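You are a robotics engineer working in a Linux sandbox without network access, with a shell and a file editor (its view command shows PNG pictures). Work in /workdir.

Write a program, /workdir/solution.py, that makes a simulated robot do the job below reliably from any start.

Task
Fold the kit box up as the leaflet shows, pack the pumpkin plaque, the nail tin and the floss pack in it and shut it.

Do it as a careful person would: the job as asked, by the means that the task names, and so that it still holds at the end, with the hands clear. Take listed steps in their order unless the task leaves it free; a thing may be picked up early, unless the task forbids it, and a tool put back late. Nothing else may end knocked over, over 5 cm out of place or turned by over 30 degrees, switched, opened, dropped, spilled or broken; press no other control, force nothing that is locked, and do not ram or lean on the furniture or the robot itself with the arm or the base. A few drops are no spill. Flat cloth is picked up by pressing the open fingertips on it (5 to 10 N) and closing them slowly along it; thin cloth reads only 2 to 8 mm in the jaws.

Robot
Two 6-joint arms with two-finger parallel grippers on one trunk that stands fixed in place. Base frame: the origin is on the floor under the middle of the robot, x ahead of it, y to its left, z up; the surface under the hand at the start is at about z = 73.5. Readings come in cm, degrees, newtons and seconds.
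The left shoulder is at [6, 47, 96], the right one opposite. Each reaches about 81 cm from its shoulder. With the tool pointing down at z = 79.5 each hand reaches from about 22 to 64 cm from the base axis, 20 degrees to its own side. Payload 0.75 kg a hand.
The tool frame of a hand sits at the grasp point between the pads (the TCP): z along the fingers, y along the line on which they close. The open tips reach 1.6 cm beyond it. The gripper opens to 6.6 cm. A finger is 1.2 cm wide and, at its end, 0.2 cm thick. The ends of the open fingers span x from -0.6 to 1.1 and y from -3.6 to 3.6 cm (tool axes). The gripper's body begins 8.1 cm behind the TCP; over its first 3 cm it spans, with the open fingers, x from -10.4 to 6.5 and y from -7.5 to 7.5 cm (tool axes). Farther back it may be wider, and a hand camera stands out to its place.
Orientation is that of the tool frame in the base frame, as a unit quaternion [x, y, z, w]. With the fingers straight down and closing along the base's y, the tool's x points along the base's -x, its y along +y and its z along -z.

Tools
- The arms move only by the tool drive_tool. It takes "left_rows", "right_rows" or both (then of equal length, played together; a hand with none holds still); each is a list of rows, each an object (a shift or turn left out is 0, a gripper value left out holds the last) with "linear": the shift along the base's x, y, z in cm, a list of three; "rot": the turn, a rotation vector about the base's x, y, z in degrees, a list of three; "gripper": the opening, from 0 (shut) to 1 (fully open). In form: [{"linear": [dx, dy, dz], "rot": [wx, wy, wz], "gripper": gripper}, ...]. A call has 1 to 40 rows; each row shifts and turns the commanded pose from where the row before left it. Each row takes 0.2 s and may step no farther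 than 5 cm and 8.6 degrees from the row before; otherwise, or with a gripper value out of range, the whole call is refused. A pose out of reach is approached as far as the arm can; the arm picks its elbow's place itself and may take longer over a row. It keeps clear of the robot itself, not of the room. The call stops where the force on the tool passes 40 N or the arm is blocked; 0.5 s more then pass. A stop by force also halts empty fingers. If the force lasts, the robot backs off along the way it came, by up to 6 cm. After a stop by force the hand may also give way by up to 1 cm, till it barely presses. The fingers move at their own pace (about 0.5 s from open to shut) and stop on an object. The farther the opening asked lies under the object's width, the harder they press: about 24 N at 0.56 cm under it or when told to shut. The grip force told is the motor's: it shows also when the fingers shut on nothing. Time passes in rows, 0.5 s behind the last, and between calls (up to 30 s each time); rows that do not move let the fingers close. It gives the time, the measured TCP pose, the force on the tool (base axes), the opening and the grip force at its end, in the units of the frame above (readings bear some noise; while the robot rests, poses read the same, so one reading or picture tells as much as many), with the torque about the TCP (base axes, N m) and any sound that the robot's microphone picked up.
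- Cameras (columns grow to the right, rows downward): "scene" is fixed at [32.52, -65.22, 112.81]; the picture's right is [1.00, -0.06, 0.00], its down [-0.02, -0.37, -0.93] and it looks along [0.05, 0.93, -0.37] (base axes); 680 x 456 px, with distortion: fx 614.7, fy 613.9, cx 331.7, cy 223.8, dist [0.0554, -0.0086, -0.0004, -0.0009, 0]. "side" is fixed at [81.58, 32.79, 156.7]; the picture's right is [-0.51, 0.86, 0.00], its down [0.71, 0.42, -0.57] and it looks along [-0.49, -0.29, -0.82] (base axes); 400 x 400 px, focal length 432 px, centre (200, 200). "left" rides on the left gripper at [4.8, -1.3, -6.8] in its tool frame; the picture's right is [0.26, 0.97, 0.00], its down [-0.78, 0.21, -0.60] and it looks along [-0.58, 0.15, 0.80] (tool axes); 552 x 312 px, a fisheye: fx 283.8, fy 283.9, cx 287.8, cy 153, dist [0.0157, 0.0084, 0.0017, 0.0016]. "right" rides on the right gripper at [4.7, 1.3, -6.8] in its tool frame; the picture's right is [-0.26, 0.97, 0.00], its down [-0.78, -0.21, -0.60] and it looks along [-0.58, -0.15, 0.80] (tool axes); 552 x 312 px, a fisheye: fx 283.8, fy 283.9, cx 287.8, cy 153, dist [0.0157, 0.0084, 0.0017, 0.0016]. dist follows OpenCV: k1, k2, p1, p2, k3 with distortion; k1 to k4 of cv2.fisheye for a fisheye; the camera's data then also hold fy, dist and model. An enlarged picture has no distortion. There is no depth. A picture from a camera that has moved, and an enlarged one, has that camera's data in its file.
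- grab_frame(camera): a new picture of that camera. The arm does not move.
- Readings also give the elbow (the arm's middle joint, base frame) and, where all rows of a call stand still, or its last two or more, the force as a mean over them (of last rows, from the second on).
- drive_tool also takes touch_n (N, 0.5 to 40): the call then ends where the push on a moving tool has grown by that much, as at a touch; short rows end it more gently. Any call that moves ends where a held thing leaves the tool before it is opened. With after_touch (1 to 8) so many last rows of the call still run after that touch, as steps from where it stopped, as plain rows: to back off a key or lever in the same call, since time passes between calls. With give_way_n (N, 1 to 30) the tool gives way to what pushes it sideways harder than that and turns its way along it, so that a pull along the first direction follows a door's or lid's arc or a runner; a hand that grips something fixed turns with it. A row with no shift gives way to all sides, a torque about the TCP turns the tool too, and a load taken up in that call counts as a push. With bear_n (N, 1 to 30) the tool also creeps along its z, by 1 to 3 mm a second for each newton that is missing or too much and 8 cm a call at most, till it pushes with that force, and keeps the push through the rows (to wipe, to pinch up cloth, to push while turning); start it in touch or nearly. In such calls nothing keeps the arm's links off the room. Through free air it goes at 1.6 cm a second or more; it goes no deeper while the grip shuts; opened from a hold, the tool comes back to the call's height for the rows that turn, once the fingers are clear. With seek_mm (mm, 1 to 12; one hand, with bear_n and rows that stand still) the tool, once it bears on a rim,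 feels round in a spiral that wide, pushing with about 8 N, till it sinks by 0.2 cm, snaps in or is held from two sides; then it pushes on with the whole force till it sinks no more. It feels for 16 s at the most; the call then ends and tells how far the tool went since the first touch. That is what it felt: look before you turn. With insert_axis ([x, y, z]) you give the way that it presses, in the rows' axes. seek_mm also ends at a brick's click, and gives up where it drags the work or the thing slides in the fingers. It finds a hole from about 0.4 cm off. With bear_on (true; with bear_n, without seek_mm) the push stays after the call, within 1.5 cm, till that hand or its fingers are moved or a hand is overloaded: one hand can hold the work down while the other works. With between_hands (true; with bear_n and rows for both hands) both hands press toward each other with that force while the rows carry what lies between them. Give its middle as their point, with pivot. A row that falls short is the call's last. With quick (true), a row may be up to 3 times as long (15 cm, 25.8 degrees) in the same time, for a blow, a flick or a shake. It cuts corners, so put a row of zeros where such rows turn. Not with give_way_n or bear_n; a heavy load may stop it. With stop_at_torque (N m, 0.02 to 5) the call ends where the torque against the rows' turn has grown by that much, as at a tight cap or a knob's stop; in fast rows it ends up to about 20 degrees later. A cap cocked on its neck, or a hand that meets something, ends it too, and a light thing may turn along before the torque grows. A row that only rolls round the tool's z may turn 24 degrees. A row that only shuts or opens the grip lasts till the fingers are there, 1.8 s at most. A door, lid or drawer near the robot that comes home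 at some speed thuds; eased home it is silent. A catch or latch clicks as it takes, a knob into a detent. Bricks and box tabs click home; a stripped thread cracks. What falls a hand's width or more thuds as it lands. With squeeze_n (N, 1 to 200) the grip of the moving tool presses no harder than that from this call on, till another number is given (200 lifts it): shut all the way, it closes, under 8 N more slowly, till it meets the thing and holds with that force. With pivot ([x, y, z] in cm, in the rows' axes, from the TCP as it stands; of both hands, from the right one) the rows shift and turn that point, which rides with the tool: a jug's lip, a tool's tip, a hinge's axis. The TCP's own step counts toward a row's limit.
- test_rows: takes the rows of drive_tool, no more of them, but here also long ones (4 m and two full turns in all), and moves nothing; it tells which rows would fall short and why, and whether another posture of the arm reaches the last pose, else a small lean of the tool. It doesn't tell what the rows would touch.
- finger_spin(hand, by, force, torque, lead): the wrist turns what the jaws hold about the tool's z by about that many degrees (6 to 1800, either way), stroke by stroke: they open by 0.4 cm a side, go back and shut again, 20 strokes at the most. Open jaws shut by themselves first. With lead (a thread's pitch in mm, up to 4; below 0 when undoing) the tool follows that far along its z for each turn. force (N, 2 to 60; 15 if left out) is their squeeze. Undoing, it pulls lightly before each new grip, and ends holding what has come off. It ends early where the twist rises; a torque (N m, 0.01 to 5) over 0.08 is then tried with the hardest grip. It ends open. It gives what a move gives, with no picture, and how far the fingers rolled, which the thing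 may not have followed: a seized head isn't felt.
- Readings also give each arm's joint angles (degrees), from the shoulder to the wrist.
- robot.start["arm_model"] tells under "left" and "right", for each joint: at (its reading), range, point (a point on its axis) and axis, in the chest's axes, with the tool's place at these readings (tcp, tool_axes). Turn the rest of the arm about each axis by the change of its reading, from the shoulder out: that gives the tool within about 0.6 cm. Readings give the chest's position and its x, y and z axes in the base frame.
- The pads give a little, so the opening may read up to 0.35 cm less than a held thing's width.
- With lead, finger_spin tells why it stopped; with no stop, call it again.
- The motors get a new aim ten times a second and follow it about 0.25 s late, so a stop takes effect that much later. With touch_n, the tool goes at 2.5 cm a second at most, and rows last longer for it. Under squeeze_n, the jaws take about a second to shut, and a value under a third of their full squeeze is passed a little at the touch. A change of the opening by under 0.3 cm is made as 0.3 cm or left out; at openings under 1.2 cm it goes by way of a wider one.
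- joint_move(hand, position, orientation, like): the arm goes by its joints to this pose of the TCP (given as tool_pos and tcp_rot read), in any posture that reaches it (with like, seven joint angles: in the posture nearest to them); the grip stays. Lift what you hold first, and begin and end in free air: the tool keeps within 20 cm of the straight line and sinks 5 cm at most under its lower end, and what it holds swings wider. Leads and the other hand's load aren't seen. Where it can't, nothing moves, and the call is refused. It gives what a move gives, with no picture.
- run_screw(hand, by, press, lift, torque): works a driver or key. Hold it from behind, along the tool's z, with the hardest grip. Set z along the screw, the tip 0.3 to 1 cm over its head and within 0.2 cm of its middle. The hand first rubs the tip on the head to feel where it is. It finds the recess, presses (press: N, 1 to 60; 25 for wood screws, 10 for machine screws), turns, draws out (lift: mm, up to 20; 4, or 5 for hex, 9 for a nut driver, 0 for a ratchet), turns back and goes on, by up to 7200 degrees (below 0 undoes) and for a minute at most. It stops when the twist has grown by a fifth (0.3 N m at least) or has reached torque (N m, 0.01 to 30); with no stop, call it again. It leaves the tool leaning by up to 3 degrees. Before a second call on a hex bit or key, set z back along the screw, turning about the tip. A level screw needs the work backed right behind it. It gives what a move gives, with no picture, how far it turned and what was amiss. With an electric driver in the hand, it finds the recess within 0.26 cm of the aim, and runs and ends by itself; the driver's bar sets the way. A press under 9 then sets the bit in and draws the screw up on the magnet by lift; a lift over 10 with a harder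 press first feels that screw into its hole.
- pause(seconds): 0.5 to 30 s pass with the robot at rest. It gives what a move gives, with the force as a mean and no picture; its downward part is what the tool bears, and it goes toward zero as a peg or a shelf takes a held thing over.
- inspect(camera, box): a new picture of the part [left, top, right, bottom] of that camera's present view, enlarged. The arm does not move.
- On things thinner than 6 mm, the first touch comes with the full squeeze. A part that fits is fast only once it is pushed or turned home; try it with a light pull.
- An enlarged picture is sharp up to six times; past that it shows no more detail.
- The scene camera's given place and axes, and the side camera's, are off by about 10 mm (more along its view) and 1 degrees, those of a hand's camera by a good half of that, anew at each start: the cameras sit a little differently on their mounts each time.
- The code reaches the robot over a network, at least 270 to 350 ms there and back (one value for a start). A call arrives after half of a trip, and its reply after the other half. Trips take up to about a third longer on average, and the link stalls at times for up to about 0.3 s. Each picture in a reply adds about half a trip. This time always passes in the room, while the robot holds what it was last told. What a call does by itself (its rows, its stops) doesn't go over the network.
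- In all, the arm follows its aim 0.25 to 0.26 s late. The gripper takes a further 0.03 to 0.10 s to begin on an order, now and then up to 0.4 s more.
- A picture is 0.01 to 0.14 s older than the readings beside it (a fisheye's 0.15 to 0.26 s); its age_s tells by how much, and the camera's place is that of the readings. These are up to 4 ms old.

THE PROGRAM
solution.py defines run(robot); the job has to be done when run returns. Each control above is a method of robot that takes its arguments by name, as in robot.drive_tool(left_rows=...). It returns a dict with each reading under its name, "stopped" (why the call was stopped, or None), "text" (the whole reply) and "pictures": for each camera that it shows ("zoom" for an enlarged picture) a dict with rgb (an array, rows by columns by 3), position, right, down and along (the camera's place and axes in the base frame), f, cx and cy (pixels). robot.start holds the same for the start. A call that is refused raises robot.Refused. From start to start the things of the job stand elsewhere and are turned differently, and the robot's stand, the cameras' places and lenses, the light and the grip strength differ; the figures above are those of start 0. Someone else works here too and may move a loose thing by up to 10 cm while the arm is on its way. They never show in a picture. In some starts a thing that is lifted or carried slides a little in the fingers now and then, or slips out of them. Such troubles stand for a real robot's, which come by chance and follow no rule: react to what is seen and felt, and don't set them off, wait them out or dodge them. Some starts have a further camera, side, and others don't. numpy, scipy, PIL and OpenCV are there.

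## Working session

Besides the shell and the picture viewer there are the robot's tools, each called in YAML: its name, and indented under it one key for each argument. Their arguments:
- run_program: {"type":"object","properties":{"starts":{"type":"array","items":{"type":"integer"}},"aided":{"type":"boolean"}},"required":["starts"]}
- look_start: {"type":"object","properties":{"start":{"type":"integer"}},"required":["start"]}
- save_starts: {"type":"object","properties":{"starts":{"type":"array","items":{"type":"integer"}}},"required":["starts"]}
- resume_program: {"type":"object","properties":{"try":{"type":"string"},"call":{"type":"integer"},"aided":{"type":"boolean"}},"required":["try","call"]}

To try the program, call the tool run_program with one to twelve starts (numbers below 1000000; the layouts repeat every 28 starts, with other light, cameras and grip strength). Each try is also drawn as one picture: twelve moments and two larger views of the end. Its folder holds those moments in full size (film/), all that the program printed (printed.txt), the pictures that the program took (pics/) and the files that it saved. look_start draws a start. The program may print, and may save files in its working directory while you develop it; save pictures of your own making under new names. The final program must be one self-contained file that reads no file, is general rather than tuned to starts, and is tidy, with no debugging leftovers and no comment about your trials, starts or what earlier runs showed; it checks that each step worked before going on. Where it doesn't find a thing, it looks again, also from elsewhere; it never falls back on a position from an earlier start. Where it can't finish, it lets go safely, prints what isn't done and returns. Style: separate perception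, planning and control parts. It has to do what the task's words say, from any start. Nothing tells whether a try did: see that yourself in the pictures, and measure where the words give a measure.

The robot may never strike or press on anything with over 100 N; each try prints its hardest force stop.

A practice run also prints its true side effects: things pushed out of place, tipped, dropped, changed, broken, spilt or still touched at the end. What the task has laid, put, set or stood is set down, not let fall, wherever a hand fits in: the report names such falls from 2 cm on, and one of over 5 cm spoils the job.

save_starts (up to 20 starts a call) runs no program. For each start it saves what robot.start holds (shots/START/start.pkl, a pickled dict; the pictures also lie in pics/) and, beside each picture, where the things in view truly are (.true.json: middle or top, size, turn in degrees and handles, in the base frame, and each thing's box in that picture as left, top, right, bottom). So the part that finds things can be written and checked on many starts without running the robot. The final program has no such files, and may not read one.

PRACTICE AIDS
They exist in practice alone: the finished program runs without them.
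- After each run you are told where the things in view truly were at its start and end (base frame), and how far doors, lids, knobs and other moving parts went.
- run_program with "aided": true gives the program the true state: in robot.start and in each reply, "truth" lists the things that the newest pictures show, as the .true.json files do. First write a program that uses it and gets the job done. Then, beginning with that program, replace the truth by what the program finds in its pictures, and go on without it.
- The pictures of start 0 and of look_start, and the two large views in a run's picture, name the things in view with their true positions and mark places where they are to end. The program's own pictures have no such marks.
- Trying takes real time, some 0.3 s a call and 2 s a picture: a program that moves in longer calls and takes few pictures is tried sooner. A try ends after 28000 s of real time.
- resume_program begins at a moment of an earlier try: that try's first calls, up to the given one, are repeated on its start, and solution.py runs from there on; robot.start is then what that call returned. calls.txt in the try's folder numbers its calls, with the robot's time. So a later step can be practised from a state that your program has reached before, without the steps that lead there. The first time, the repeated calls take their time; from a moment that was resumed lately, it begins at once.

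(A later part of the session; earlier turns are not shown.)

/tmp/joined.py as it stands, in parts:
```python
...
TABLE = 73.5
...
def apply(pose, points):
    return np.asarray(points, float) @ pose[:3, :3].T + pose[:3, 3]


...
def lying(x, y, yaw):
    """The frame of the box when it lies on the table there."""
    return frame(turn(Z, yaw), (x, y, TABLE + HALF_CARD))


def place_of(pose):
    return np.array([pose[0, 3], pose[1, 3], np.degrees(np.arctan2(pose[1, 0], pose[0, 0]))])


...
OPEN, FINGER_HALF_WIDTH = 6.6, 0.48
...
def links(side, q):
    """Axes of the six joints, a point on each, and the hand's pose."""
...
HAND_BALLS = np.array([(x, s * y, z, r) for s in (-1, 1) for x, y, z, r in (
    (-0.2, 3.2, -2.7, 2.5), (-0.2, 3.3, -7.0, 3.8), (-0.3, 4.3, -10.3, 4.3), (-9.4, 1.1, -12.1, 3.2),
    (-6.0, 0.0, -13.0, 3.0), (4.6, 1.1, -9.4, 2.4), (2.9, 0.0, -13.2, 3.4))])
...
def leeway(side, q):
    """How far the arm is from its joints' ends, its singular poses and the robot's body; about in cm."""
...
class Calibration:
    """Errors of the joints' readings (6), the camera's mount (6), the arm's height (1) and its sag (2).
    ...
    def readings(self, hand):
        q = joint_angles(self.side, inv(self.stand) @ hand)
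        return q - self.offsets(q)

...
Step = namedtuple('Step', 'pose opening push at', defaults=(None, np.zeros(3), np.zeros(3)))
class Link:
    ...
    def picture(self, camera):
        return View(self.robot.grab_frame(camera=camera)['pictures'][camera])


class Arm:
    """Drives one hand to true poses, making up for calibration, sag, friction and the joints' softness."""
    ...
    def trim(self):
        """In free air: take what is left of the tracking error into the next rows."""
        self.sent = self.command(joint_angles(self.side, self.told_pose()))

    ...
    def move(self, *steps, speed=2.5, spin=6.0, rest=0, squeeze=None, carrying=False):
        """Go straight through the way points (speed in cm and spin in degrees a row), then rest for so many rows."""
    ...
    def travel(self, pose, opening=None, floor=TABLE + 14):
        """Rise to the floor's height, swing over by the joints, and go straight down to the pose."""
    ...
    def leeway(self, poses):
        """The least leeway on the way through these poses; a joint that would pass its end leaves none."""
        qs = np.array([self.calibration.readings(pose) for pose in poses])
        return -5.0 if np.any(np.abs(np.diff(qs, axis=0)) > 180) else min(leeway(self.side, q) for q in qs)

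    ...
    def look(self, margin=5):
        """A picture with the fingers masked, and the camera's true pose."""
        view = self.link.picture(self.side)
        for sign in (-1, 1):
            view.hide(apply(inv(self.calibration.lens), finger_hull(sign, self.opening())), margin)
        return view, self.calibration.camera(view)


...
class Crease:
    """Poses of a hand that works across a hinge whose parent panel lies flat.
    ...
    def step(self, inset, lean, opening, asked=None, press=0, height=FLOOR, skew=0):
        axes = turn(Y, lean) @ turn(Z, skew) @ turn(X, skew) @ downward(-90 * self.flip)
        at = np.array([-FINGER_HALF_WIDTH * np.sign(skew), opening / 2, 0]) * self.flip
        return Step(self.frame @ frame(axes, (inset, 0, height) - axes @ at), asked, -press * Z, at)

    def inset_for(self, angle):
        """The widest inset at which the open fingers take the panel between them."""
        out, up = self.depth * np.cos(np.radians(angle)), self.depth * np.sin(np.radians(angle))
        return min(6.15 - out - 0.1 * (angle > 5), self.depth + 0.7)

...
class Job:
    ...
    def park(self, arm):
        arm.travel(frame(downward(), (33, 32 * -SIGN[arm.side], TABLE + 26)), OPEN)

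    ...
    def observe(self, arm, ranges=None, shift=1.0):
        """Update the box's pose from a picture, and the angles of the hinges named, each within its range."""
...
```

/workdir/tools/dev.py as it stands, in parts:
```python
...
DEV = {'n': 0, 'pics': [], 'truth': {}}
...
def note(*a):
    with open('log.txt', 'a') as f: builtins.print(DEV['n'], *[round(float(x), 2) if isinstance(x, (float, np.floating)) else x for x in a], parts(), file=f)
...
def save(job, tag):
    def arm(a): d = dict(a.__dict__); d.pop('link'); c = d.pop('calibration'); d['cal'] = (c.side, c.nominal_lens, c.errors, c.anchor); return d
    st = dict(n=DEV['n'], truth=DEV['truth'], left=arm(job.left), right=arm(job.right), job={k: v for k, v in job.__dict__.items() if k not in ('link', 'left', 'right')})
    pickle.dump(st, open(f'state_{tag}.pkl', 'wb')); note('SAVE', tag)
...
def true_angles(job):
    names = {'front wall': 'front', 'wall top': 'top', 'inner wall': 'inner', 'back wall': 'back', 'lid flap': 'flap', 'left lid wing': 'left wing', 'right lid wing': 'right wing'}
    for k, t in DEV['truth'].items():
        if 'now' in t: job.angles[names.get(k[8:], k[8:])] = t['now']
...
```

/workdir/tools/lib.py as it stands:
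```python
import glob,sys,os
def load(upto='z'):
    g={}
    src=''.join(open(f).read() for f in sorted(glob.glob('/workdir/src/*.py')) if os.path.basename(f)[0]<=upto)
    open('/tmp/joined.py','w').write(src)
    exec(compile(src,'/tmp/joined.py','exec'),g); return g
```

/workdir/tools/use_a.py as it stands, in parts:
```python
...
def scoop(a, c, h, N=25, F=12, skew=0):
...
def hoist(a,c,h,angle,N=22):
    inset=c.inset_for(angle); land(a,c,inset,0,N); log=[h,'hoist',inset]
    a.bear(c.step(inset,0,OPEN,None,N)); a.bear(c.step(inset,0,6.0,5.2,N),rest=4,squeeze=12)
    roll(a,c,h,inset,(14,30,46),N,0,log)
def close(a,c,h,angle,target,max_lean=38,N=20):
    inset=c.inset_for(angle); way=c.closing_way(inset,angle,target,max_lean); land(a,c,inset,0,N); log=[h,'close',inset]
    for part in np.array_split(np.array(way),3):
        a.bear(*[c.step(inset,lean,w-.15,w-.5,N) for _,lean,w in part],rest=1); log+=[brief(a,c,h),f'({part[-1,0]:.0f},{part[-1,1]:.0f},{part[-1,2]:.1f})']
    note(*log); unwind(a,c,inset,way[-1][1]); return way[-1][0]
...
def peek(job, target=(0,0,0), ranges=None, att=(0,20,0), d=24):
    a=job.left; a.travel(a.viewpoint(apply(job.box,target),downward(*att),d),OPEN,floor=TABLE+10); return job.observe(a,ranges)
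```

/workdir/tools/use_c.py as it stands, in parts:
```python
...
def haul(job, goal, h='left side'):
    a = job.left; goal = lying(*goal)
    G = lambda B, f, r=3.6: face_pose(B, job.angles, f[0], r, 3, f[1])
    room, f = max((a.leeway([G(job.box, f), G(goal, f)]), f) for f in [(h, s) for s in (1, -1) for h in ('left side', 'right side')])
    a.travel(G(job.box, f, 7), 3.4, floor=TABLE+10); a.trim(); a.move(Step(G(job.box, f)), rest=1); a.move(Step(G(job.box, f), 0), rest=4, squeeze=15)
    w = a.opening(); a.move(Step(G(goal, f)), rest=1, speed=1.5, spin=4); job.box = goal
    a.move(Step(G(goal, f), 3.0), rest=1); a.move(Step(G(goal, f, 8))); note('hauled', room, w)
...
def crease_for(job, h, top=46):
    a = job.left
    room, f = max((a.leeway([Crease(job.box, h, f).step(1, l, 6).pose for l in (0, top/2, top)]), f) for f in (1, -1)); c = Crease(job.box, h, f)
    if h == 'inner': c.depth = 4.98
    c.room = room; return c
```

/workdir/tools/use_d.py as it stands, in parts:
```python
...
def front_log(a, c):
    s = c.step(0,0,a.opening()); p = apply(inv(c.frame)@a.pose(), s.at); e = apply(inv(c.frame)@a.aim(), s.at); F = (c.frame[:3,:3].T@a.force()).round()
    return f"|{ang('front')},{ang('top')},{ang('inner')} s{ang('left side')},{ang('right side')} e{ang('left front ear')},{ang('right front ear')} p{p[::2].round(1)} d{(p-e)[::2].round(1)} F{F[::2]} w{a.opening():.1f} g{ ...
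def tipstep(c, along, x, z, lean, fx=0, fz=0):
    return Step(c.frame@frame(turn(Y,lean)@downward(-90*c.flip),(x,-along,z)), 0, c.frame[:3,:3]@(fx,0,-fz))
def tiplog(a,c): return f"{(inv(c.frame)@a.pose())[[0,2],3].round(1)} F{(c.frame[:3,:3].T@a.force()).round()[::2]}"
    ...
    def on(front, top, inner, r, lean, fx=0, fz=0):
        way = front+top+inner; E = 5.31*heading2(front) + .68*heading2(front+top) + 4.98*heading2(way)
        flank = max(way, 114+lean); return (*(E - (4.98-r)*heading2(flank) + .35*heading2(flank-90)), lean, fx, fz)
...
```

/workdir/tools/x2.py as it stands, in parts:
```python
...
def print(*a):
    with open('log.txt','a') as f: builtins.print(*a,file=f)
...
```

```bash
cd /workdir; ls runs | tail -5; ls runs/062*; ls runs/062*/film | head -20; Q='.be' tools/lg 1 'seen' | sed -E '/^[0-9]+ \|/s/ ls=.*$//'; tail -3 runs/062*/calls.txt | cut -c1-200
```

```text
058_start16
059_start16
060_start16
061_start16
062_start16
calls.txt
film
film.png
log.txt
pics
printed.txt
solution.py
state_front.pkl
state_held.pkl
views.pkl
00_937s.png
01_937s.png
02_937s.png
03_987s.png
04_987s.png
05_987s.png
06_987s.png
07_987s.png
08_987s.png
09_1001s.png
10_1001s.png
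11_1001s.png
== 062_start16
423 pin 6.26 [0.7 -1.5 20.7] [36.3,18.5 -4 ls=83 rs=87 lfe=92 rfe=91 iw=31]
423 room 3.12 1 5.54 1 [36.3,18.5 -4 ls=83 rs=87 lfe=92 rfe=91 iw=31]
426 |63,10,56 s83,87 e92,91 R [-0 8.8] F[-6 2] L [8.8 0.2] F[-2 23] [36.3,18.5 -4
427 |29,1,33 s83,87 e92,91 R [-7.7 1.1] F[-1 0] L [8.8 0.2] F[-1 23] [36.3,18.5 -4
428 |74,3,36 s83,87 e92,91 R [-1.2 7 ] F[-5 2] L [8.8 0.2] F[-1 22] [36.3,18.5 -4
429 |90,3,36 s83,87 e92,91 R [0.8 7.1] F[-5 3] L [8.8 0.2] F[-1 23] [36.3,18.5 -4
430 |91,14,58 s83,86 e97,105 R [1.6 6.5] F[-9 7] L [8.8 0.2] F[-1 23] [36.3,18.5 -4
431 |91,25,72 s83,86 e97,106 R [2 5.9] F[-4 8] L [8.8 0.2] F[-1 21] [36.3,18.5 -4
432 |91,26,83 s83,86 e94,100 R [2 5.5] F[-2 20] L [8.8 0.2] F[-3 20] [36.3,18.5 -4
433 |91,28,81 s83,86 e94,96 R [2 5.5] F[-2 19] L [4.7 8 ] F[2 0] [36.3,18.5 -4
433 SAVE held [36.3,18.5 -4 ls=83 fw=91 rs=86 lfe=94 wt=28 rfe=96 iw=81]
434 |90,30,81 s83,86 e94,92 R [2.1 5.5] F[-2 17] L [4.6 4.5] F[1 3] [36.3,18.5 -4
435 |89,39,85 s84,86 e91,91 R [2.1 5.5] F[-1 17] L [4.1 3.6] F[4 3] [36.3,18.5 -4
436 |89,41,100 s85,86 e89,90 R [2 5.4] F[-5 19] L [3.2 2.6] F[8 6] [36.3,18.5 -4
437 |90,46,104 s86,86 e90,90 R [2 5.3] F[-1 17] L [1.3 2.1] F[6 3] [35.0,17.6 6
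438 |90,50,105 s87,87 e91,91 R [2 5.3] F[-1 16] L [0 1.9] F[6 4] [34.3,16.9 12
439 |89,87,73 s89,89 e90,90 R [2.1 4.9] F[-5 23] L [-0.6 1.8] F[3 2] [34.3,16.9 12
440 |89,96,63 s90,90 e90,90 R [2.1 4.8] F[2 24] L [-0.6 1.8] F[2 2] [34.3,16.9 12
441 |89,96,64 s90,90 e90,90 R [2 4.8] F[-5 28] L [-0.9 1.3] F[7 4] [34.1,16.7 13
442 |89,97,63 s90,90 e90,90 R [2 4.8] F[-1 32] L [7.8 10.2] F[-2 -2] [34.1,16.7 13
443 |52,56,57 s85,87 e88,88 R [-2.9 10.6] F[3 -3] L [7.8 10.2] F[-2 -2] [34.1,16.7 14
446 SAVE front [34.1,16.7 14 ls=85 fw=52 rs=87 lfe=88 wt=56 rfe=88 iw=57]
444 996.7 s drive_tool
445 1000.4 s drive_tool
446 1000.8 s grab_frame
```

View /workdir/start0/pics/000_scene.png

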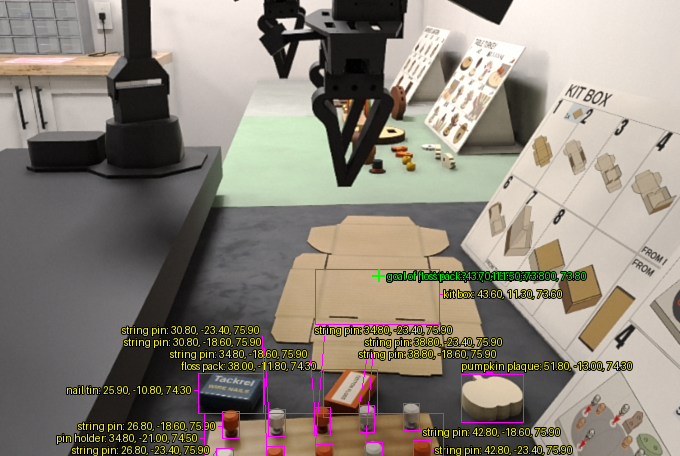

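```bash
cd /workdir
cat > tools/e.py <<'E'
def experiment(job):
    a, b = job.right, job.left; c = Crease(job.box,'front',1); xr, xl = 3, 0
    R = lambda w: tipstep(c, xr, *w); L = lambda w: tipstep(c, xl, *w); log = lambda: note(front_log(a,c).split(' p')[0], 'R', tiplog(a,c), 'L', tiplog(b,c))
    b.move(L((5.4,7,44)), rest=1); b.trim()
    for N in (24,30): a.move(R((2.1,5.2,-50,4,N)), rest=2); log()
    for w in [(5,4.4,44,0,1),(4.2,3.2,44,-1,2),(3.3,2.4,44,-2,2),(2.5,1.9,44,-3,2),(1.8,1.7,44,-4,2),(1.2,1.6,44,-5,2),(1.0,1.6,44,-8,2)]: b.move(L(w), speed=.6, rest=1); log()
    job.link.picture('scene'); job.link.picture('left')
    b.move(L((1.5,1.6,44)), L((4,2.5,44)), L((8,10,38))); log()
    a.move(R((2.1,5.5,-50)), R((1.5,7.5,-50)), R((-3,11,-45))); log()
    true_angles(job); job.park(job.right); peek(job); save(job,'front')
E
python3 tools/mk.py 062 held
```

```text
/workdir/runs/062_start16/state_held.pkl call 433
```

resume_program:
  try: "062_start16"
  call: 433
  aided: true

```text
start 16: the program ran to its end; ended at 1004 s after 17 calls; force stops 0; side effects: none; picture: runs/063_start16/film.png
truly, at the start (base frame, cm): kit box middle [35.7, 11.0, 73.6], turned 5.0 degrees; pumpkin plaque middle [47.9, -13.1, 74.3], turned -20.0 degrees; kit box inside top [35.7, 11.2, 73.8], turned 5.0 degrees; nail tin middle [25.0, -16.9, 74.3], turned -88.0 degrees; floss pack middle [33.8, -16.2, 74.3], turned 161.0 degrees; kit box left side middle [25.4, 10.2, 73.6], turned to -0.0 degrees (shut 90.0, open 0.0); kit box front wall middle [36.5, 0.7, 73.6], turned to -0.0 degrees (shut 90.0, open 0.0); kit box back wall middle [34.8, 21.3, 73.6], turned to -0.0 degrees (shut 90.0, open 0.0); string pin middle [30.8, -23.6,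 75.9], turned -90.0 degrees; kit box right side middle [46.0, 11.9, 73.6], turned to -0.0 degrees (shut 90.0, open 0.0); string pin middle [26.8, -23.6, 75.9], turned -90.0 degrees; kit box left front ear middle [26.3, -0.1, 73.6], turned to -0.0 degrees (shut 90.0, open 0.0); string pin middle [34.8, -23.6, 75.9], turned -90.0 degrees; kit box wall top middle [36.8, -2.2, 73.6], turned to -0.0 degrees (shut 90.0, open 0.0); kit box left back ear middle [24.6, 20.4, 73.6], turned to 0.0 degrees (shut 90.0, open 0.0); string pin middle [38.8, -23.6, 75.9], turned -90.0 degrees
truly, at the end (base frame, cm): kit box middle [36.1, 18.3, 73.7], turned -4.0 degrees; pumpkin plaque middle [47.9, -13.1, 74.3], turned -20.0 degrees; kit box inside top [36.1, 18.5, 73.8], turned -4.0 degrees; nail tin middle [25.0, -16.9, 74.3], turned -88.0 degrees; floss pack middle [33.8, -16.2, 74.3], turned 161.0 degrees; kit box inner wall middle [35.5, 10.0, 79.6], turned to 45.8 degrees (shut 90.0, open 0.0); kit box left side middle [28.2, 18.8, 76.3], turned to 85.1 degrees (shut 90.0, open 0.0); kit box left front ear middle [30.7, 11.2, 76.5], turned to 88.1 degrees (shut 90.0, open 0.0); kit box wall top middle [35.4, 7.5, 78.2], turned to 56.7 degrees (shut 90.0, open 0.0); kit box right front ear middle [40.5, 10.6, 76.5], turned to 88.3 degrees (shut 90.0, open 0.0); kit box front wall middle [35.5, 9.0, 75.8], turned to 51.9 degrees (shut 90.0, open 0.0); kit box right side middle [43.9, 17.8, 76.3], turned to 86.8 degrees (shut 90.0, open 0.0); kit box left back ear middle [31.3, 27.4, 76.5], turned to 60.0 degrees (shut 90.0, open 0.0); kit box right back ear middle [41.6, 26.0, 76.5], turned to 75.1 degrees (shut 90.0, open 0.0); kit box back wall middle [36.8, 28.6, 73.7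], turned to 0.1 degrees (shut 90.0, open 0.0); string pin middle [34.8, -28.4, 75.9], turned -90.0 degrees
truly, parts that move: kit box left side turns from 90 (shut) to 0 (open) degrees: -0 at the start, -0 to 90 on the way, 85.1 at the end; kit box front wall turns from 90 (shut) to 0 (open) degrees: -0 at the start, -0 to 91.1 on the way, 51.9 at the end; kit box back wall turns from 90 (shut) to 0 (open) degrees: -0 at the start, -1.7 to 0.2 on the way, 0.1 at the end; kit box right side turns from 90 (shut) to 0 (open) degrees: -0 at the start, -0 to 90 on the way, 86.8 at the end; kit box left front ear turns from 90 (shut) to 0 (open) degrees: -0 at the start, -0 to 96.7 on the way, 88.1 at the end; kit box wall top turns from 90 (shut) to 0 (open) degrees: -0 at the start, -0 to 96.7 on the way, 56.7 at the end; kit box left back ear turns from 90 (shut) to 0 (open) degrees: 0 at the start, 0 to 60 on the way, 60 at the end; kit box right front ear turns from 90 (shut) to 0 (open) degrees: 91 at the start, 88.3 to 106.1 on the way, 88.3 at the end
```

```bash
cd /workdir; Q='.be' tools/lg 1 'seen' | sed -E '/^[0-9]+ \|/s/ ls=.*$//'
```

```text
== 063_start16
435 |91,43,67 s83,86 e94,94 R [2.2 5.4] F[-3 23] L [5.2 7.1] F[1 1] [36.3,18.5 -4
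436 |90,50,61 s84,86 e94,91 R [2.2 5.4] F[-1 29] L [5.2 7.1] F[1 1] [36.3,18.5 -4
437 |89,54,60 s85,86 e93,91 R [2.1 5.4] F[-1 27] L [5.2 4.3] F[1 2] [36.3,18.5 -4
438 |87,79,48 s88,88 e89,89 R [2.1 5.1] F[1 26] L [4.2 3.1] F[2 3] [36.3,18.5 -4
439 |88,94,49 s90,90 e90,90 R [2 4.9] F[1 25] L [3.1 2.3] F[1 2] [36.3,18.5 -4 t2
440 |89,97,60 s90,90 e90,90 R [2 4.9] F[-0 27] L [2.3 1.8] F[3 2] [36.2,18.5 -4 t2
441 |89,97,63 s90,90 e90,90 R [2 4.9] F[0 27] L [2 1.7] F[9 5] [36.2,18.4 -4 t2
442 |89,97,63 s90,90 e90,90 R [2 4.8] F[-4 30] L [1.9 1.6] F[15 7] [36.1,18.2 -4
443 |89,96,64 s90,90 e90,90 R [2 4.8] F[-5 32] L [1.8 1.6] F[17 7] [36.1,18.2 -4
446 |89,97,46 s90,90 e90,90 R [2 4.8] F[-1 28] L [8 10.2] F[-2 -2] [36.1,18.2 -4
447 |52,57,46 s85,87 e88,88 R [-2.9 10.6] F[5 -3] L [8 10.2] F[-1 -3] [36.1,18.3 -4
450 SAVE front [36.1,18.3 -4 ls=85 fw=52 rs=87 lfe=88 wt=57 rfe=88 iw=46]
```

```bash
cd /workdir
cat > tools/e.py <<'E'
def experiment(job):
    a, b = job.right, job.left; c = Crease(job.box,'front',1); xr, xl = 3, 0
    R = lambda w: tipstep(c, xr, *w); L = lambda w: tipstep(c, xl, *w); log = lambda: note(front_log(a,c).split(' p')[0], 'R', tiplog(a,c), 'L', tiplog(b,c))
    b.move(L((5.0,7,44)), rest=1); b.trim(); a.move(R((2.0,5.5,-50,6,18)))
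    for w in [(4.4,4.6,44,0,3),(4.05,3.6,44,-2,4),(3.1,2.55,44,-4,4),(2.4,2.1,44,-5,3),(1.85,1.85,44,-6,3),(1.4,1.7,44,-6,3),(1.0,1.6,44,-7,3),(1.0,1.6,44,-10,3)]: b.move(L(w), speed=.6, rest=1); log()
    for N in (24,30,34): a.move(R((2.1,5.1,-50,6,N)), rest=2); log()
    job.link.picture('scene'); job.link.picture('left')
    b.move(L((1.5,1.6,44)), L((4,2.5,44)), L((8,10,38))); log()
    a.move(R((2.1,5.5,-50)), R((1.5,7.5,-50)), R((-3,11,-45))); log()
    true_angles(job); job.park(job.right); peek(job); save(job,'front')
E
python3 tools/mk.py 062 held
```

```text
/workdir/runs/062_start16/state_held.pkl call 433
```

resume_program:
  try: "062_start16"
  call: 433
  aided: true

```text
start 16: the program ran to its end; ended at 1008 s after 20 calls; force stops 0; side effects: none; picture: runs/064_start16/film.png
truly, at the start (base frame, cm): kit box middle [35.7, 11.0, 73.6], turned 5.0 degrees; pumpkin plaque middle [47.9, -13.1, 74.3], turned -20.0 degrees; kit box inside top [35.7, 11.2, 73.8], turned 5.0 degrees; nail tin middle [25.0, -16.9, 74.3], turned -88.0 degrees; floss pack middle [33.8, -16.2, 74.3], turned 161.0 degrees; kit box left side middle [25.4, 10.2, 73.6], turned to -0.0 degrees (shut 90.0, open 0.0); kit box front wall middle [36.5, 0.7, 73.6], turned to -0.0 degrees (shut 90.0, open 0.0); kit box back wall middle [34.8, 21.3, 73.6], turned to -0.0 degrees (shut 90.0, open 0.0); string pin middle [30.8, -23.6, 75.9], turned -90.0 degrees; kit box right side middle [46.0, 11.9, 73.6], turned to -0.0 degrees (shut 90.0, open 0.0); string pin middle [26.8, -23.6, 75.9], turned -90.0 degrees; kit box left front ear middle [26.3, -0.1, 73.6], turned to -0.0 degrees (shut 90.0, open 0.0); string pin middle [34.8, -23.6, 75.9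], turned -90.0 degrees; kit box wall top middle [36.8, -2.2, 73.6], turned to -0.0 degrees (shut 90.0, open 0.0); kit box left back ear middle [24.6, 20.4, 73.6], turned to 0.0 degrees (shut 90.0, open 0.0); string pin middle [38.8, -23.6, 75.9], turned -90.0 degrees
truly, at the end (base frame, cm): kit box middle [34.8, 16.8, 73.7], turned 2.0 degrees; pumpkin plaque middle [47.9, -13.1, 74.3], turned -20.0 degrees; kit box inside top [34.8, 17.0, 73.8], turned 2.0 degrees; nail tin middle [25.0, -16.9, 74.3], turned -88.0 degrees; floss pack middle [33.8, -16.2, 74.3], turned 161.0 degrees; kit box wall top middle [35.0, 9.5, 78.9], turned to 92.8 degrees (shut 90.0, open 0.0); kit box left side middle [27.1, 16.6, 76.3], turned to 89.5 degrees (shut 90.0, open 0.0); kit box inner wall middle [35.0, 9.9, 76.3], turned to 86.4 degrees (shut 90.0, open 0.0); kit box front wall middle [35.0, 9.2, 76.3], turned to 89.5 degrees (shut 90.0, open 0.0); kit box right side middle [42.5, 17.0, 76.3], turned to 89.5 degrees (shut 90.0, open 0.0); kit box left back ear middle [29.4, 25.5, 76.3], turned to 60.0 degrees (shut 90.0, open 0.0); kit box right back ear middle [39.7, 25.8, 76.3], turned to 59.5 degrees (shut 90.0, open 0.0); kit box back wall middle [34.5, 27.2, 73.7], turned to -0.2 degrees (shut 90.0, open 0.0); string pin middle [34.8, -28.4, 75.9], turned -90.0 degrees; string pin middle [30.8, -28.4, 75.9], turned -90.0 degrees; string pin middle [38.8, -28.4, 75.9], turned -90.0 degrees
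truly, parts that move: kit box left side turns from 90 (shut) to 0 (open) degrees: -0 at the start, -0 to 89.5 on the way, 89.5 at the end; kit box front wall turns from 90 (shut) to 0 (open) degrees: -0 at the start, -0 to 90.7 on the way, 89.5 at the end; kit box back wall turns from 90 (shut) to 0 (open) degrees: -0 at the start, -0.4 to -0 on the way, -0.2 at the end; kit box right side turns from 90 (shut) to 0 (open) degrees: -0 at the start, -0 to 89.5 on the way, 89.5 at the end; kit box left front ear turns from 90 (shut) to 0 (open) degrees: -0 at the start, -0 to 94.4 on the way, 89.6 at the end; kit box wall top turns from 90 (shut) to 0 (open) degrees: -0 at the start, -0 to 92.8 on the way, 92.8 at the end; kit box left back ear turns from 90 (shut) to 0 (open) degrees: 0 at the start, 0 to 60 on the way, 60 at the end; kit box right front ear turns from 90 (shut) to 0 (open) degrees: 96.2 at the start, 89.4 to 96.2 on the way, 89.6 at the end
```

```bash
cd /workdir; Q='.be' tools/lg 1 'seen' | sed -E '/^[0-9]+ \|/s/ ls=.*$//'
```

```text
== 064_start16
436 |90,31,80 s83,86 e94,91 R [2.1 5.5] F[-1 16] L [4.7 4.4] F[2 4] [36.3,18.5 -4
437 |89,39,86 s84,86 e91,91 R [2.1 5.4] F[-2 15] L [4.2 3.4] F[2 2] [36.3,18.5 -4
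438 |89,40,101 s85,86 e90,91 R [2.1 5.4] F[-5 17] L [3.3 2.5] F[8 6] [36.3,18.5 -4
439 |89,46,106 s86,86 e89,89 R [2.1 5.3] F[-3 16] L [2.7 2 ] F[10 5] [36.3,18.5 -4
440 |89,51,110 s87,87 e90,90 R [2.1 5.3] F[-2 15] L [1.9 1.9] F[9 5] [36.2,18.4 -4
441 |90,58,112 s88,88 e90,90 R [2.1 5.2] F[-2 16] L [1.3 1.6] F[9 3] [36.1,18.3 -4
442 SOUND click, click [35.4,17.5 -2 ls=89 fw=90 rs=89 lfe=90 wt=80 rfe=90 iw=100]
442 |90,80,100 s89,89 e90,90 R [2.3 4.8] F[1 12] L [-0.1 1.6] F[3 2] [35.4,17.5 -2
443 |90,81,100 s89,89 e90,90 R [2.3 4.6] F[-2 13] L [-0.8 1.7] F[4 0] [34.8,16.9 1
444 |90,81,99 s89,89 e90,90 R [2.4 4.6] F[-3 21] L [-0.8 1.7] F[5 0] [34.8,16.9 2
445 |90,84,97 s89,89 e90,90 R [2.3 4.6] F[-0 24] L [-0.8 1.7] F[5 -0] [34.8,16.9 2
446 |90,90,91 s89,89 e90,90 R [2.3 4.5] F[3 27] L [-0.9 1.7] F[5 0] [34.8,16.9 2
449 |90,92,88 s89,89 e90,? R [2.3 4.5] F[3 27] L [7.9 10.1] F[-0 -2] [34.8,16.9 2
450 |90,93,86 s90,90 e90,? R [-2.8 10.6] F[4 -2] L [7.9 10.1] F[-1 -2] [34.8,16.8 2
453 SAVE front [34.8,16.8 2 ls=90 fw=90 rs=90 lfe=90 wt=93 rfe=90? iw=86]
```

```bash
cd /workdir
cat > tools/e.py <<'E'
def fold2(job,h,want):
    a=job.left; c=crease_for(job,h); note('room',h,c.room,c.flip); a.travel(c.step(2,15,OPEN,height=11).pose,OPEN,floor=TABLE+10); job.observe(a)
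    for k in range(5):
        c=Crease(job.box,h,c.flip); angle=job.angles.get(h,0)
        if angle>want: break
        a.move(Step(c.step(c.inset_for(angle),0,OPEN,height=7).pose))
        if angle<3: scoop(a,c,h)
        elif angle<30: hoist(a,c,h,angle)
        else: close(a,c,h,angle,178)
        true_angles(job)
        a.move(Step(c.step(2,15,OPEN,height=11).pose),rest=1); job.observe(a,{h:(0,120)}); true_angles(job)
def experiment(job):
    for h in ('left wing','right wing','flap'): fold2(job,h,95); save(job,h.split()[0])
E
python3 tools/mk.py 064 front; grep -n "sound\|heard" runs/064*/printed.txt | head -3
```

```text
/workdir/runs/064_start16/state_front.pkl call 453
```

resume_program:
  try: "064_start16"
  call: 453
  aided: true

```text
start 16: the program ran to its end; ended at 1017 s after 5 calls; force stops 0; side effects: none; picture: runs/065_start16/film.png
truly, at the start (base frame, cm): kit box middle [35.7, 11.0, 73.6], turned 5.0 degrees; pumpkin plaque middle [47.9, -13.1, 74.3], turned -20.0 degrees; kit box inside top [35.7, 11.2, 73.8], turned 5.0 degrees; nail tin middle [25.0, -16.9, 74.3], turned -88.0 degrees; floss pack middle [33.8, -16.2, 74.3], turned 161.0 degrees; kit box left side middle [25.4, 10.2, 73.6], turned to -0.0 degrees (shut 90.0, open 0.0); kit box front wall middle [36.5, 0.7, 73.6], turned to -0.0 degrees (shut 90.0, open 0.0); kit box back wall middle [34.8, 21.3, 73.6], turned to -0.0 degrees (shut 90.0, open 0.0); string pin middle [30.8, -23.6, 75.9], turned -90.0 degrees; kit box right side middle [46.0, 11.9, 73.6], turned to -0.0 degrees (shut 90.0, open 0.0); string pin middle [26.8, -23.6, 75.9], turned -90.0 degrees; kit box left front ear middle [26.3, -0.1, 73.6], turned to -0.0 degrees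 (shut 90.0, open 0.0); string pin middle [34.8, -23.6, 75.9], turned -90.0 degrees; kit box wall top middle [36.8, -2.2, 73.6], turned to -0.0 degrees (shut 90.0, open 0.0); kit box left back ear middle [24.6, 20.4, 73.6], turned to 0.0 degrees (shut 90.0, open 0.0); string pin middle [38.8, -23.6, 75.9], turned -90.0 degrees
truly, at the end (base frame, cm): kit box middle [34.8, 16.8, 73.7], turned 2.0 degrees; pumpkin plaque middle [47.9, -13.1, 74.3], turned -20.0 degrees; kit box inside top [34.8, 17.0, 73.8], turned 2.0 degrees; nail tin middle [25.0, -16.9, 74.3], turned -88.0 degrees; floss pack middle [33.8, -16.2, 74.3], turned 161.0 degrees; kit box left lid wing middle [25.0, 37.0, 73.7], turned to 0.1 degrees (shut 90.0, open 0.0); kit box lid middle [34.2, 37.0, 73.6], turned to 0.1 degrees (shut 90.0, open 0.0); kit box lid flap middle [34.0, 46.3, 73.7], turned to 0.0 degrees (shut 90.0, open 0.0); kit box left back ear middle [29.4, 25.5, 76.3], turned to 60.0 degrees (shut 90.0, open 0.0); kit box back wall middle [34.5, 27.2, 73.7], turned to -0.2 degrees (shut 90.0, open 0.0); kit box right lid wing middle [43.5, 37.5, 73.7], turned to 0.2 degrees (shut 90.0, open 0.0); kit box right back ear middle [39.7, 25.8, 76.3], turned to 59.5 degrees (shut 90.0, open 0.0); kit box left side middle [27.1, 16.6, 76.3], turned to 89.5 degrees (shut 90.0, open 0.0); string pin middle [34.8, -28.4, 75.9], turned -90.0 degrees; string pin middle [30.8, -28.4, 75.9], turned -90.0 degrees; string pin middle [38.8, -28.4, 75.9], turned -90.0 degrees
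truly, parts that move: kit box left side turns from 90 (shut) to 0 (open) degrees: -0 at the start, -0 to 89.5 on the way, 89.5 at the end; kit box front wall turns from 90 (shut) to 0 (open) degrees: -0 at the start, -0 to 90.7 on the way, 89.5 at the end; kit box back wall turns from 90 (shut) to 0 (open) degrees: -0 at the start, -0.4 to -0 on the way, -0.2 at the end; kit box right side turns from 90 (shut) to 0 (open) degrees: -0 at the start, -0 to 89.5 on the way, 89.5 at the end; kit box left front ear turns from 90 (shut) to 0 (open) degrees: -0 at the start, -0 to 94.4 on the way, 89.6 at the end; kit box wall top turns from 90 (shut) to 0 (open) degrees: -0 at the start, -0 to 92.8 on the way, 92.8 at the end; kit box left back ear turns from 90 (shut) to 0 (open) degrees: 0 at the start, 0 to 60 on the way, 60 at the end; kit box right front ear turns from 90 (shut) to 0 (open) degrees: 96.2 at the start, 89.4 to 96.2 on the way, 89.6 at the end
```

```bash
cd /workdir; Q='(.be|.fe|.s|fw|wt|iw)' tools/lg 1
```

```text
== 065_start16
453 room left wing 2.66 -1 [34.8,16.8 2]
455 seen [34.78 17.24 1.22] {} 0.46 31 [34.8,16.8 2]
458 FAIL Trouble("the left hand fell short: row 1 (row 1: the arm would meet the robot's body; short by 0.7 cm and 0.0 degrees)") [('experiment', 1032), ('fold2', 1026), ('scoop', 863), ('land', 849), ('bear', 637), ('move', 617),
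```

```bash
cd /workdir; cat > tools/off.py <<'E'
# offline helper: from off import *; job=state('064','front')
import sys,glob,pickle,numpy as np
sys.path.insert(0,'/workdir/tools')
from lib import load
globals().update(load()); np.set_printoptions(precision=2,suppress=True,linewidth=200)
def state(run,tag):
    st=pickle.load(open(glob.glob(f'/workdir/runs/{run}*/state_{tag}.pkl')[0],'rb')); job=Job.__new__(Job); job.__dict__.update(st['job'])
    for side in ('left','right'):
        a=Arm.__new__(Arm); d=st[side]; a.calibration=Calibration(*d.pop('cal')); a.__dict__.update(d); setattr(job,side,a)
    return job
E
cd tools; python3 - <<'E'
from off import *
job=state('064','front'); a=job.left; print(place_of(job.box), a.calibration.errors)
box=lying(34.78,17.24,1.22)
for f in (1,-1):
  c=Crease(box,'left wing',f)
  for args in ((1,0,6),(1.56,-1.2,6.6)):
    p=c.step(*args).pose; q=a.calibration.readings(p); h=links('left',q)[2]; print(f,args,p[:3,3],h[:3,3],q,leeway('left',q))
print(apply(h,HAND_BALLS[:,:3]).round(1))
E
cat ../runs/065*/calls.txt | tail -5; Q='.be' ../tools/lg 2 | head -3
```

```text
[36.28 17.77 -3.96] [-0.    0.11 -0.14 -0.94  0.23 -0.11 -0.22  0.29  0.16  0.09 -0.21  0.33 -0.12  0.08  0.02]
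1 (1, 0, 6) [25.18 38.54 73.85] [25.16 38.44 74.  ] [ 24.68  12.22 150.56   0.94  16.99 -63.98] -0.6491496950850987
1 (1.56, -1.2, 6.6) [25.44 38.55 73.78] [25.42 38.45 73.93] [ 24.9   12.28 150.89  -1.    15.52 -61.89] -0.672427025345072
-1 (1, 0, 6) [25.18 38.54 73.85] [25.17 38.44 74.  ] [ 22.9   11.96 151.17   0.94  16.63 114.23] -0.6578257330952771
-1 (1.56, -1.2, 6.6) [25.44 38.55 73.78] [25.43 38.45 73.93] [ 23.11  12.02 151.51  -0.92  15.14 116.24] -0.6811474671751897
[[28.6 38.8 76.7]
 [28.6 38.8 81. ]
 [29.5 39.  84.3]
 [25.9 47.9 86. ]
 [24.9 44.5 86.9]
 [26.5 33.9 83.4]
 [25.2 35.6 87.1]
 [22.2 38.5 76.6]
 [22.  38.6 80.9]
 [20.9 38.6 84.1]
 [23.7 47.9 85.9]
 [24.9 44.5 86.9]
 [24.3 33.9 83.3]
 [25.2 35.6 87.1]]
454 1012.3 s drive_tool
455 1012.6 s grab_frame
456 1014.3 s drive_tool
457 1016.0 s drive_tool
458 1017.1 s drive_tool
== 064_start16
436 |90,31,80 s83,86 e94,91 R [2.1 5.5] F[-1 16] L [4.7 4.4] F[2 4] [36.3,18.5 -4 ls=83 fw=90 rs=86 lfe=94 wt=31 rfe=91 iw=80]
437 |89,39,86 s84,86 e91,91 R [2.1 5.4] F[-2 15] L [4.2 3.4] F[2 2] [36.3,18.5 -4 ls=84 fw=89 rs=86 lfe=91 wt=39 rfe=91 iw=86]
```

```bash
cd /workdir; cat >> tools/dev.py <<'E'
def true_box(job, offset=(0, -.7)):
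    t = DEV['truth']['kit box']; job.box = lying(t['centre'][0] + offset[0], t['centre'][1] + offset[1], t['yaw'])
E
python3 - <<'E'
s=open('/workdir/tools/e.py').read()
s=s.replace("def experiment(job):\n","def experiment(job):\n    true_box(job); haul(job,(38,13,0)); peek(job,(0,15,0))\n")
open('/workdir/tools/e.py','w').write(s)
E
python3 tools/mk.py 064 front
```

```text
/workdir/runs/064_start16/state_front.pkl call 453
```

resume_program:
  try: "064_start16"
  call: 453
  aided: true

```text
start 16: the program ran to its end; ended at 1452 s after 242 calls; force stops 0; side effects: none; picture: runs/066_start16/film.png
truly, at the start (base frame, cm): kit box middle [35.7, 11.0, 73.6], turned 5.0 degrees; pumpkin plaque middle [47.9, -13.1, 74.3], turned -20.0 degrees; kit box inside top [35.7, 11.2, 73.8], turned 5.0 degrees; nail tin middle [25.0, -16.9, 74.3], turned -88.0 degrees; floss pack middle [33.8, -16.2, 74.3], turned 161.0 degrees; kit box left side middle [25.4, 10.2, 73.6], turned to -0.0 degrees (shut 90.0, open 0.0); kit box front wall middle [36.5, 0.7, 73.6], turned to -0.0 degrees (shut 90.0, open 0.0); kit box back wall middle [34.8, 21.3, 73.6], turned to -0.0 degrees (shut 90.0, open 0.0); string pin middle [30.8, -23.6, 75.9], turned -90.0 degrees; kit box right side middle [46.0, 11.9, 73.6], turned to -0.0 degrees (shut 90.0, open 0.0); string pin middle [26.8, -23.6, 75.9], turned -90.0 degrees; kit box left front ear middle [26.3, -0.1, 73.6], turned to -0.0 degrees (shut 90.0, open 0.0); string pin middle [34.8, -23.6, 75.9], turned -90.0 degrees; kit box wall top middle [36.8, -2.2, 73.6], turned to -0.0 degrees (shut 90.0, open 0.0); kit box left back ear middle [24.6, 20.4, 73.6], turned to 0.0 degrees (shut 90.0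, open 0.0); string pin middle [38.8, -23.6, 75.9], turned -90.0 degrees
truly, at the end (base frame, cm): kit box middle [35.5, 12.6, 73.7], turned 14.0 degrees; pumpkin plaque middle [47.9, -13.1, 74.3], turned -20.0 degrees; kit box inside top [35.5, 12.7, 73.8], turned 14.0 degrees; nail tin middle [25.0, -16.9, 74.3], turned -88.0 degrees; floss pack middle [33.8, -16.2, 74.3], turned 161.0 degrees; kit box lid flap middle [28.5, 40.9, 74.6], turned to 26.5 degrees (shut 90.0, open 0.0); kit box right lid wing middle [38.4, 34.4, 75.5], turned to 66.5 degrees (shut 90.0, open 0.0); kit box lid middle [30.7, 32.1, 73.6], turned to 0.0 degrees (shut 90.0, open 0.0); kit box left lid wing middle [24.0, 30.8, 75.6], turned to 99.1 degrees (shut 90.0, open 0.0); kit box right back ear middle [38.4, 22.3, 76.3], turned to 60.2 degrees (shut 90.0, open 0.0); kit box back wall middle [33.1, 22.6, 73.7], turned to -0.0 degrees (shut 90.0, open 0.0); string pin middle [34.8, -28.4, 75.9], turned -90.0 degrees; string pin middle [30.8, -28.4, 75.9], turned -90.0 degrees; string pin middle [38.8, -28.4, 75.9], turned -90.0 degrees; string pin middle [26.8, -28.4, 75.9], turned -90.0 degrees; kit box left back ear middle [28.5, 19.9, 76.3], turned to 60.1 degrees (shut 90.0, open 0.0)
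truly, parts that move: kit box left side turns from 90 (shut) to 0 (open) degrees: -0 at the start, -0 to 89.5 on the way, 89.5 at the end; kit box front wall turns from 90 (shut) to 0 (open) degrees: -0 at the start, -0 to 89.5 on the way, 89.5 at the end; kit box back wall turns from 90 (shut) to 0 (open) degrees: -0 at the start, -0.2 to 0.3 on the way, -0 at the end; kit box right side turns from 90 (shut) to 0 (open) degrees: -0 at the start, -0 to 90.9 on the way, 90.9 at the end; kit box left front ear turns from 90 (shut) to 0 (open) degrees: -0 at the start, -0 to -0 on the way, -0 at the end; kit box wall top turns from 90 (shut) to 0 (open) degrees: -0 at the start, -0 to 92.8 on the way, 92.8 at the end; kit box left back ear turns from 90 (shut) to 0 (open) degrees: 0 at the start, 0 to 60.1 on the way, 60.1 at the end; kit box inner wall turns from 90 (shut) to 0 (open) degrees: 86.4 at the start, 86.4 to 86.4 on the way, 86.4 at the end
```

```bash
cd /workdir; Q='(.be|.fe|.s|fw|wt|iw)' tools/lg 1
```

```text
== 066_start16
459 hauled 6.04 0.22 [37.9,13.8 0]
461 seen [37.99 14.22 0.21] {} 0.82 174 [37.9,13.8 0]
461 room left wing 2.75 -1 [37.9,13.8 0]
463 seen [37.89 14.18 0.15] {} 1.0 47 [37.9,13.8 0]
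480 left wing scoop | 10 u1.0 w5.7 g10 N30 | 21 u1.1 w5.6 g10 N26 | 34 u1.1 w5.5 g9 N28 | 47 u0.9 w5.1 g8 N27 | 55 u0.5 w4.5 g8 N25 [0 0 -0.76] [37.7,13.8 0 llw=55]
484 seen [38.72 14 1.2 ] {'left wing': (46.7)} 0.54 26 [38.7,13.7 0 llw=26]
492 left wing hoist 1.91 | 44 u1.4 w4.8 g8 N23 | 64 u1.3 w4.3 g7 N26 | 82 u1.2 w3.8 g9 N26 [0 0 -1.54] [38.5,13.7 0 llw=82]
496 seen [38.85 14.04 0.48] {'left wing': (69.1)} 0.46 22 [39.2,13.5 -3 llw=42]
502 left wing close 2.63 | 50 u1.9 w3.7 g0 N20 (66,0,4.3) | 83 u1.9 w2.9 g0 N20 (95,23,3.6) | 110 u1.9 w1.9 g0 N20 (120,38,2.5) [38.9,13.6 -2 llw=110]
505 seen [39.39 14 -0.27] {'left wing': (71.3)} 0.71 24 [39.7,13.5 -2 llw=58]
511 left wing close 3.6 | 82 u2.9 w4.2 g0 N21 (91,19,4.6) | 117 u2.9 w2.4 g0 N16 (125,38,3.0) | 148 u2.7 w0.9 g8 N18 (159,38,1.5) [39.6,13.5 -1 llw=148]
514 seen [39.5 14.18 -1.47] {'left wing': (105.8)} 0.38 12 [40.5,13.4 -2 llw=80]
520 left wing close 5.25 | 102 u4.7 w4.6 g0 N17 (109,29,5.3) | 134 u4.6 w2.9 g0 N19 (144,27,3.5) | 172 u5.0 w2.4 g17 N23 (178,1,2.5) [40.2,13.4 -1 llw=172]
523 seen [38.72 13.95 -2.78] {'left wing': (75.1)} 0.44 22 [38.5,13.7 1 llw=99]
523 SAVE left [38.5,13.7 1 llw=99]
523 room right wing 1.11 -1 [38.5,13.7 1 llw=99]
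525 seen [38.54 14.19 1.52] {} 0.84 93 [38.5,13.7 1 llw=99]
546 right wing scoop | 11 u1.1 w5.7 g11 N19 | 22 u1.2 w5.6 g12 N24 | 35 u1.2 w5.5 g12 N20 | 46 u1.3 w5.1 g8 N22 | 20 u1.4 w4.0 g0 N19 [0 0 -3.54] [37.9,13.7 2 llw=99 rlw=20]
549 seen [37.5 14.27 2.82] {'right wing': (59.5)} 0.73 69 [37.5,13.7 3 llw=99 rlw=20]
558 right wing hoist 1.74 | 41 u1.7 w5.7 g9 N18 | 58 u1.4 w4.8 g0 N14 | 63 u1.6 w4.1 g0 N17 [0 0 -3.24] [36.7,13.7 5 llw=99 rlw=63]
561 seen [36.33 14.38 4.7 ] {'right wing': (37.3)} 0.88 82 [36.4,13.7 5 llw=99 rlw=33]
567 right wing close 2.19 | 60 u1.7 w3.7 g0 N11 (62,0,4.2) | 87 u2.0 w2.9 g0 N15 (91,19,3.3) | 120 u2.1 w1.5 g0 N19 (120,38,2.1) [36.2,13.8 6 llw=99 rlw=120]
570 seen [35.76 14.33 6.3 ] {'right wing': (61.6)} 0.85 93 [35.7,13.8 6 llw=99 rlw=64]
576 right wing close 4.01 | 100 u3.7 w4.3 g0 N8 (93,21,5.0) | 106 u3.6 w2.6 g0 N23 (128,38,3.2) | 118 u3.9 w1.1 g0 N14 (163,29,1.6) [34.4,14.2 10 llw=99 rlw=118]
579 seen [35.16 15.03 5.23] {'right wing': (92.0)} 0.53 46 [34.0,14.1 11 llw=99 rlw=67]
585 right wing close 4.23 | 66 u4.0 w4.6 g0 N11 (96,24,5.1) | 102 u4.0 w2.6 g0 N19 (130,38,3.3) | 109 u4.2 w1.3 g0 N18 (163,25,1.7) [33.9,14.2 10 llw=99 rlw=109]
588 seen [34.75 15.14 5.15] {'right wing': (92.0)} 0.52 45 [33.6,14.1 11 llw=99 rlw=67]
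588 SAVE right [33.6,14.1 11 llw=99 rlw=67]
588 room flap 3.59 -1 [33.6,14.1 11 llw=99 rlw=67]
590 seen [34.91 14.63 0.89] {} 0.54 20 [33.6,14.1 11 llw=99 rlw=67]
608 flap scoop | 0 u1.2 w4.6 g0 N26 | 0 u1.2 w4.0 g0 N27 | 0 u1.2 w3.2 g0 N24 | 0 u1.1 w2.2 g0 N25 | 0 u1.1 w1.2 g0 N24 [0 0 -5.85] [33.7,14.6 11 llw=99 rlw=66]
611 seen [34.27 14.63 0.42] {'flap': (34.7)} 0.46 18 [33.9,13.9 11 llw=99 rlw=66]
629 flap scoop | 10 u1.2 w5.1 g7 N23 | 0 u1.2 w4.2 g0 N23 | 0 u1.2 w3.4 g0 N24 | 0 u1.1 w2.5 g0 N25 | 0 u1.1 w1.8 g0 N28 [0 0 -5.02] [34.8,14.3 13 llw=99 rlw=66]
632 seen [34.44 14.6 0.2 ] {'flap': (1.2)} 0.49 19 [34.8,13.7 13 llw=99 rlw=66]
650 flap scoop | 0 u1.4 w4.6 g0 N28 | 0 u1.4 w4.1 g0 N24 | 0 u1.3 w3.2 g0 N24 | 0 u1.2 w2.3 g0 N25 | 0 u1.2 w1.7 g0 N29 [0 0 -3.7] [34.8,14.3 13 llw=99 rlw=66]
653 seen [34.47 14.61 0.2 ] {'flap': (32.0)} 0.5 21 [34.8,13.8 13 llw=99 rlw=66]
672 flap scoop | 11 u1.5 w4.9 g9 N25 | 3 u1.6 w4.5 g0 N26 | 3 u1.5 w3.7 g0 N25 | 3 u1.4 w2.8 g0 N25 | 3 u1.4 w2.1 g0 N27 [0 0 -4.36] [35.1,14.2 13 llw=99 rlw=66 lf=3]
675 seen [33.83 14.51 0.13] {'flap': (3.9)} 0.53 20 [35.4,13.8 13 llw=99 rlw=66 lf=3]
692 flap scoop | 12 u1.5 w5.9 g10 N18 | 24 u1.5 w5.8 g10 N25 | 38 u1.6 w5.7 g10 N24 | 49 u1.2 w5.1 g7 N22 | 56 u0.7 w4.5 g8 N24 [0 0 -7] [35.5,13.8 14 llw=99 rlw=66 lf=56]
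695 seen [33.52 14.52 0.21] {'flap': (5.3)} 0.42 19 [35.5,12.6 14 llw=99 rlw=66 lf=26]
695 SAVE flap [35.5,12.6 14 llw=99 rlw=66 lf=26]
```

```bash
cd /workdir
cat > tools/e.py <<'E'
def fold2(job,h,want):
    a=job.left; c=crease_for(job,h); note('room',h,c.room,c.flip); a.travel(c.step(2,15,OPEN,height=11).pose,OPEN,floor=TABLE+10); a.look(); true_box(job,(0,.4))
    for k in range(5):
        c=Crease(job.box,h,c.flip); angle=job.angles.get(h,0)
        if angle>want: break
        a.move(Step(c.step(c.inset_for(angle),0,OPEN,height=7).pose))
        if angle<3: scoop(a,c,h)
        elif angle<30: hoist(a,c,h,angle)
        else: close(a,c,h,angle,180)
        a.move(Step(c.step(2,15,OPEN,height=11).pose),rest=1); a.look(); true_angles(job); true_box(job,(0,.4))
def experiment(job):
    true_box(job,(0,.4)); haul(job,(38,13,0)); true_box(job,(0,.4)); peek(job,(0,15,0),d=30)
    for h in ('right wing','flap'): fold2(job,h,95)
    peek(job,(0,15,0),d=30); true_angles(job); save(job,'open')
E
python3 tools/mk.py 066 flap
```

```text
/workdir/runs/066_start16/state_flap.pkl call 695
```

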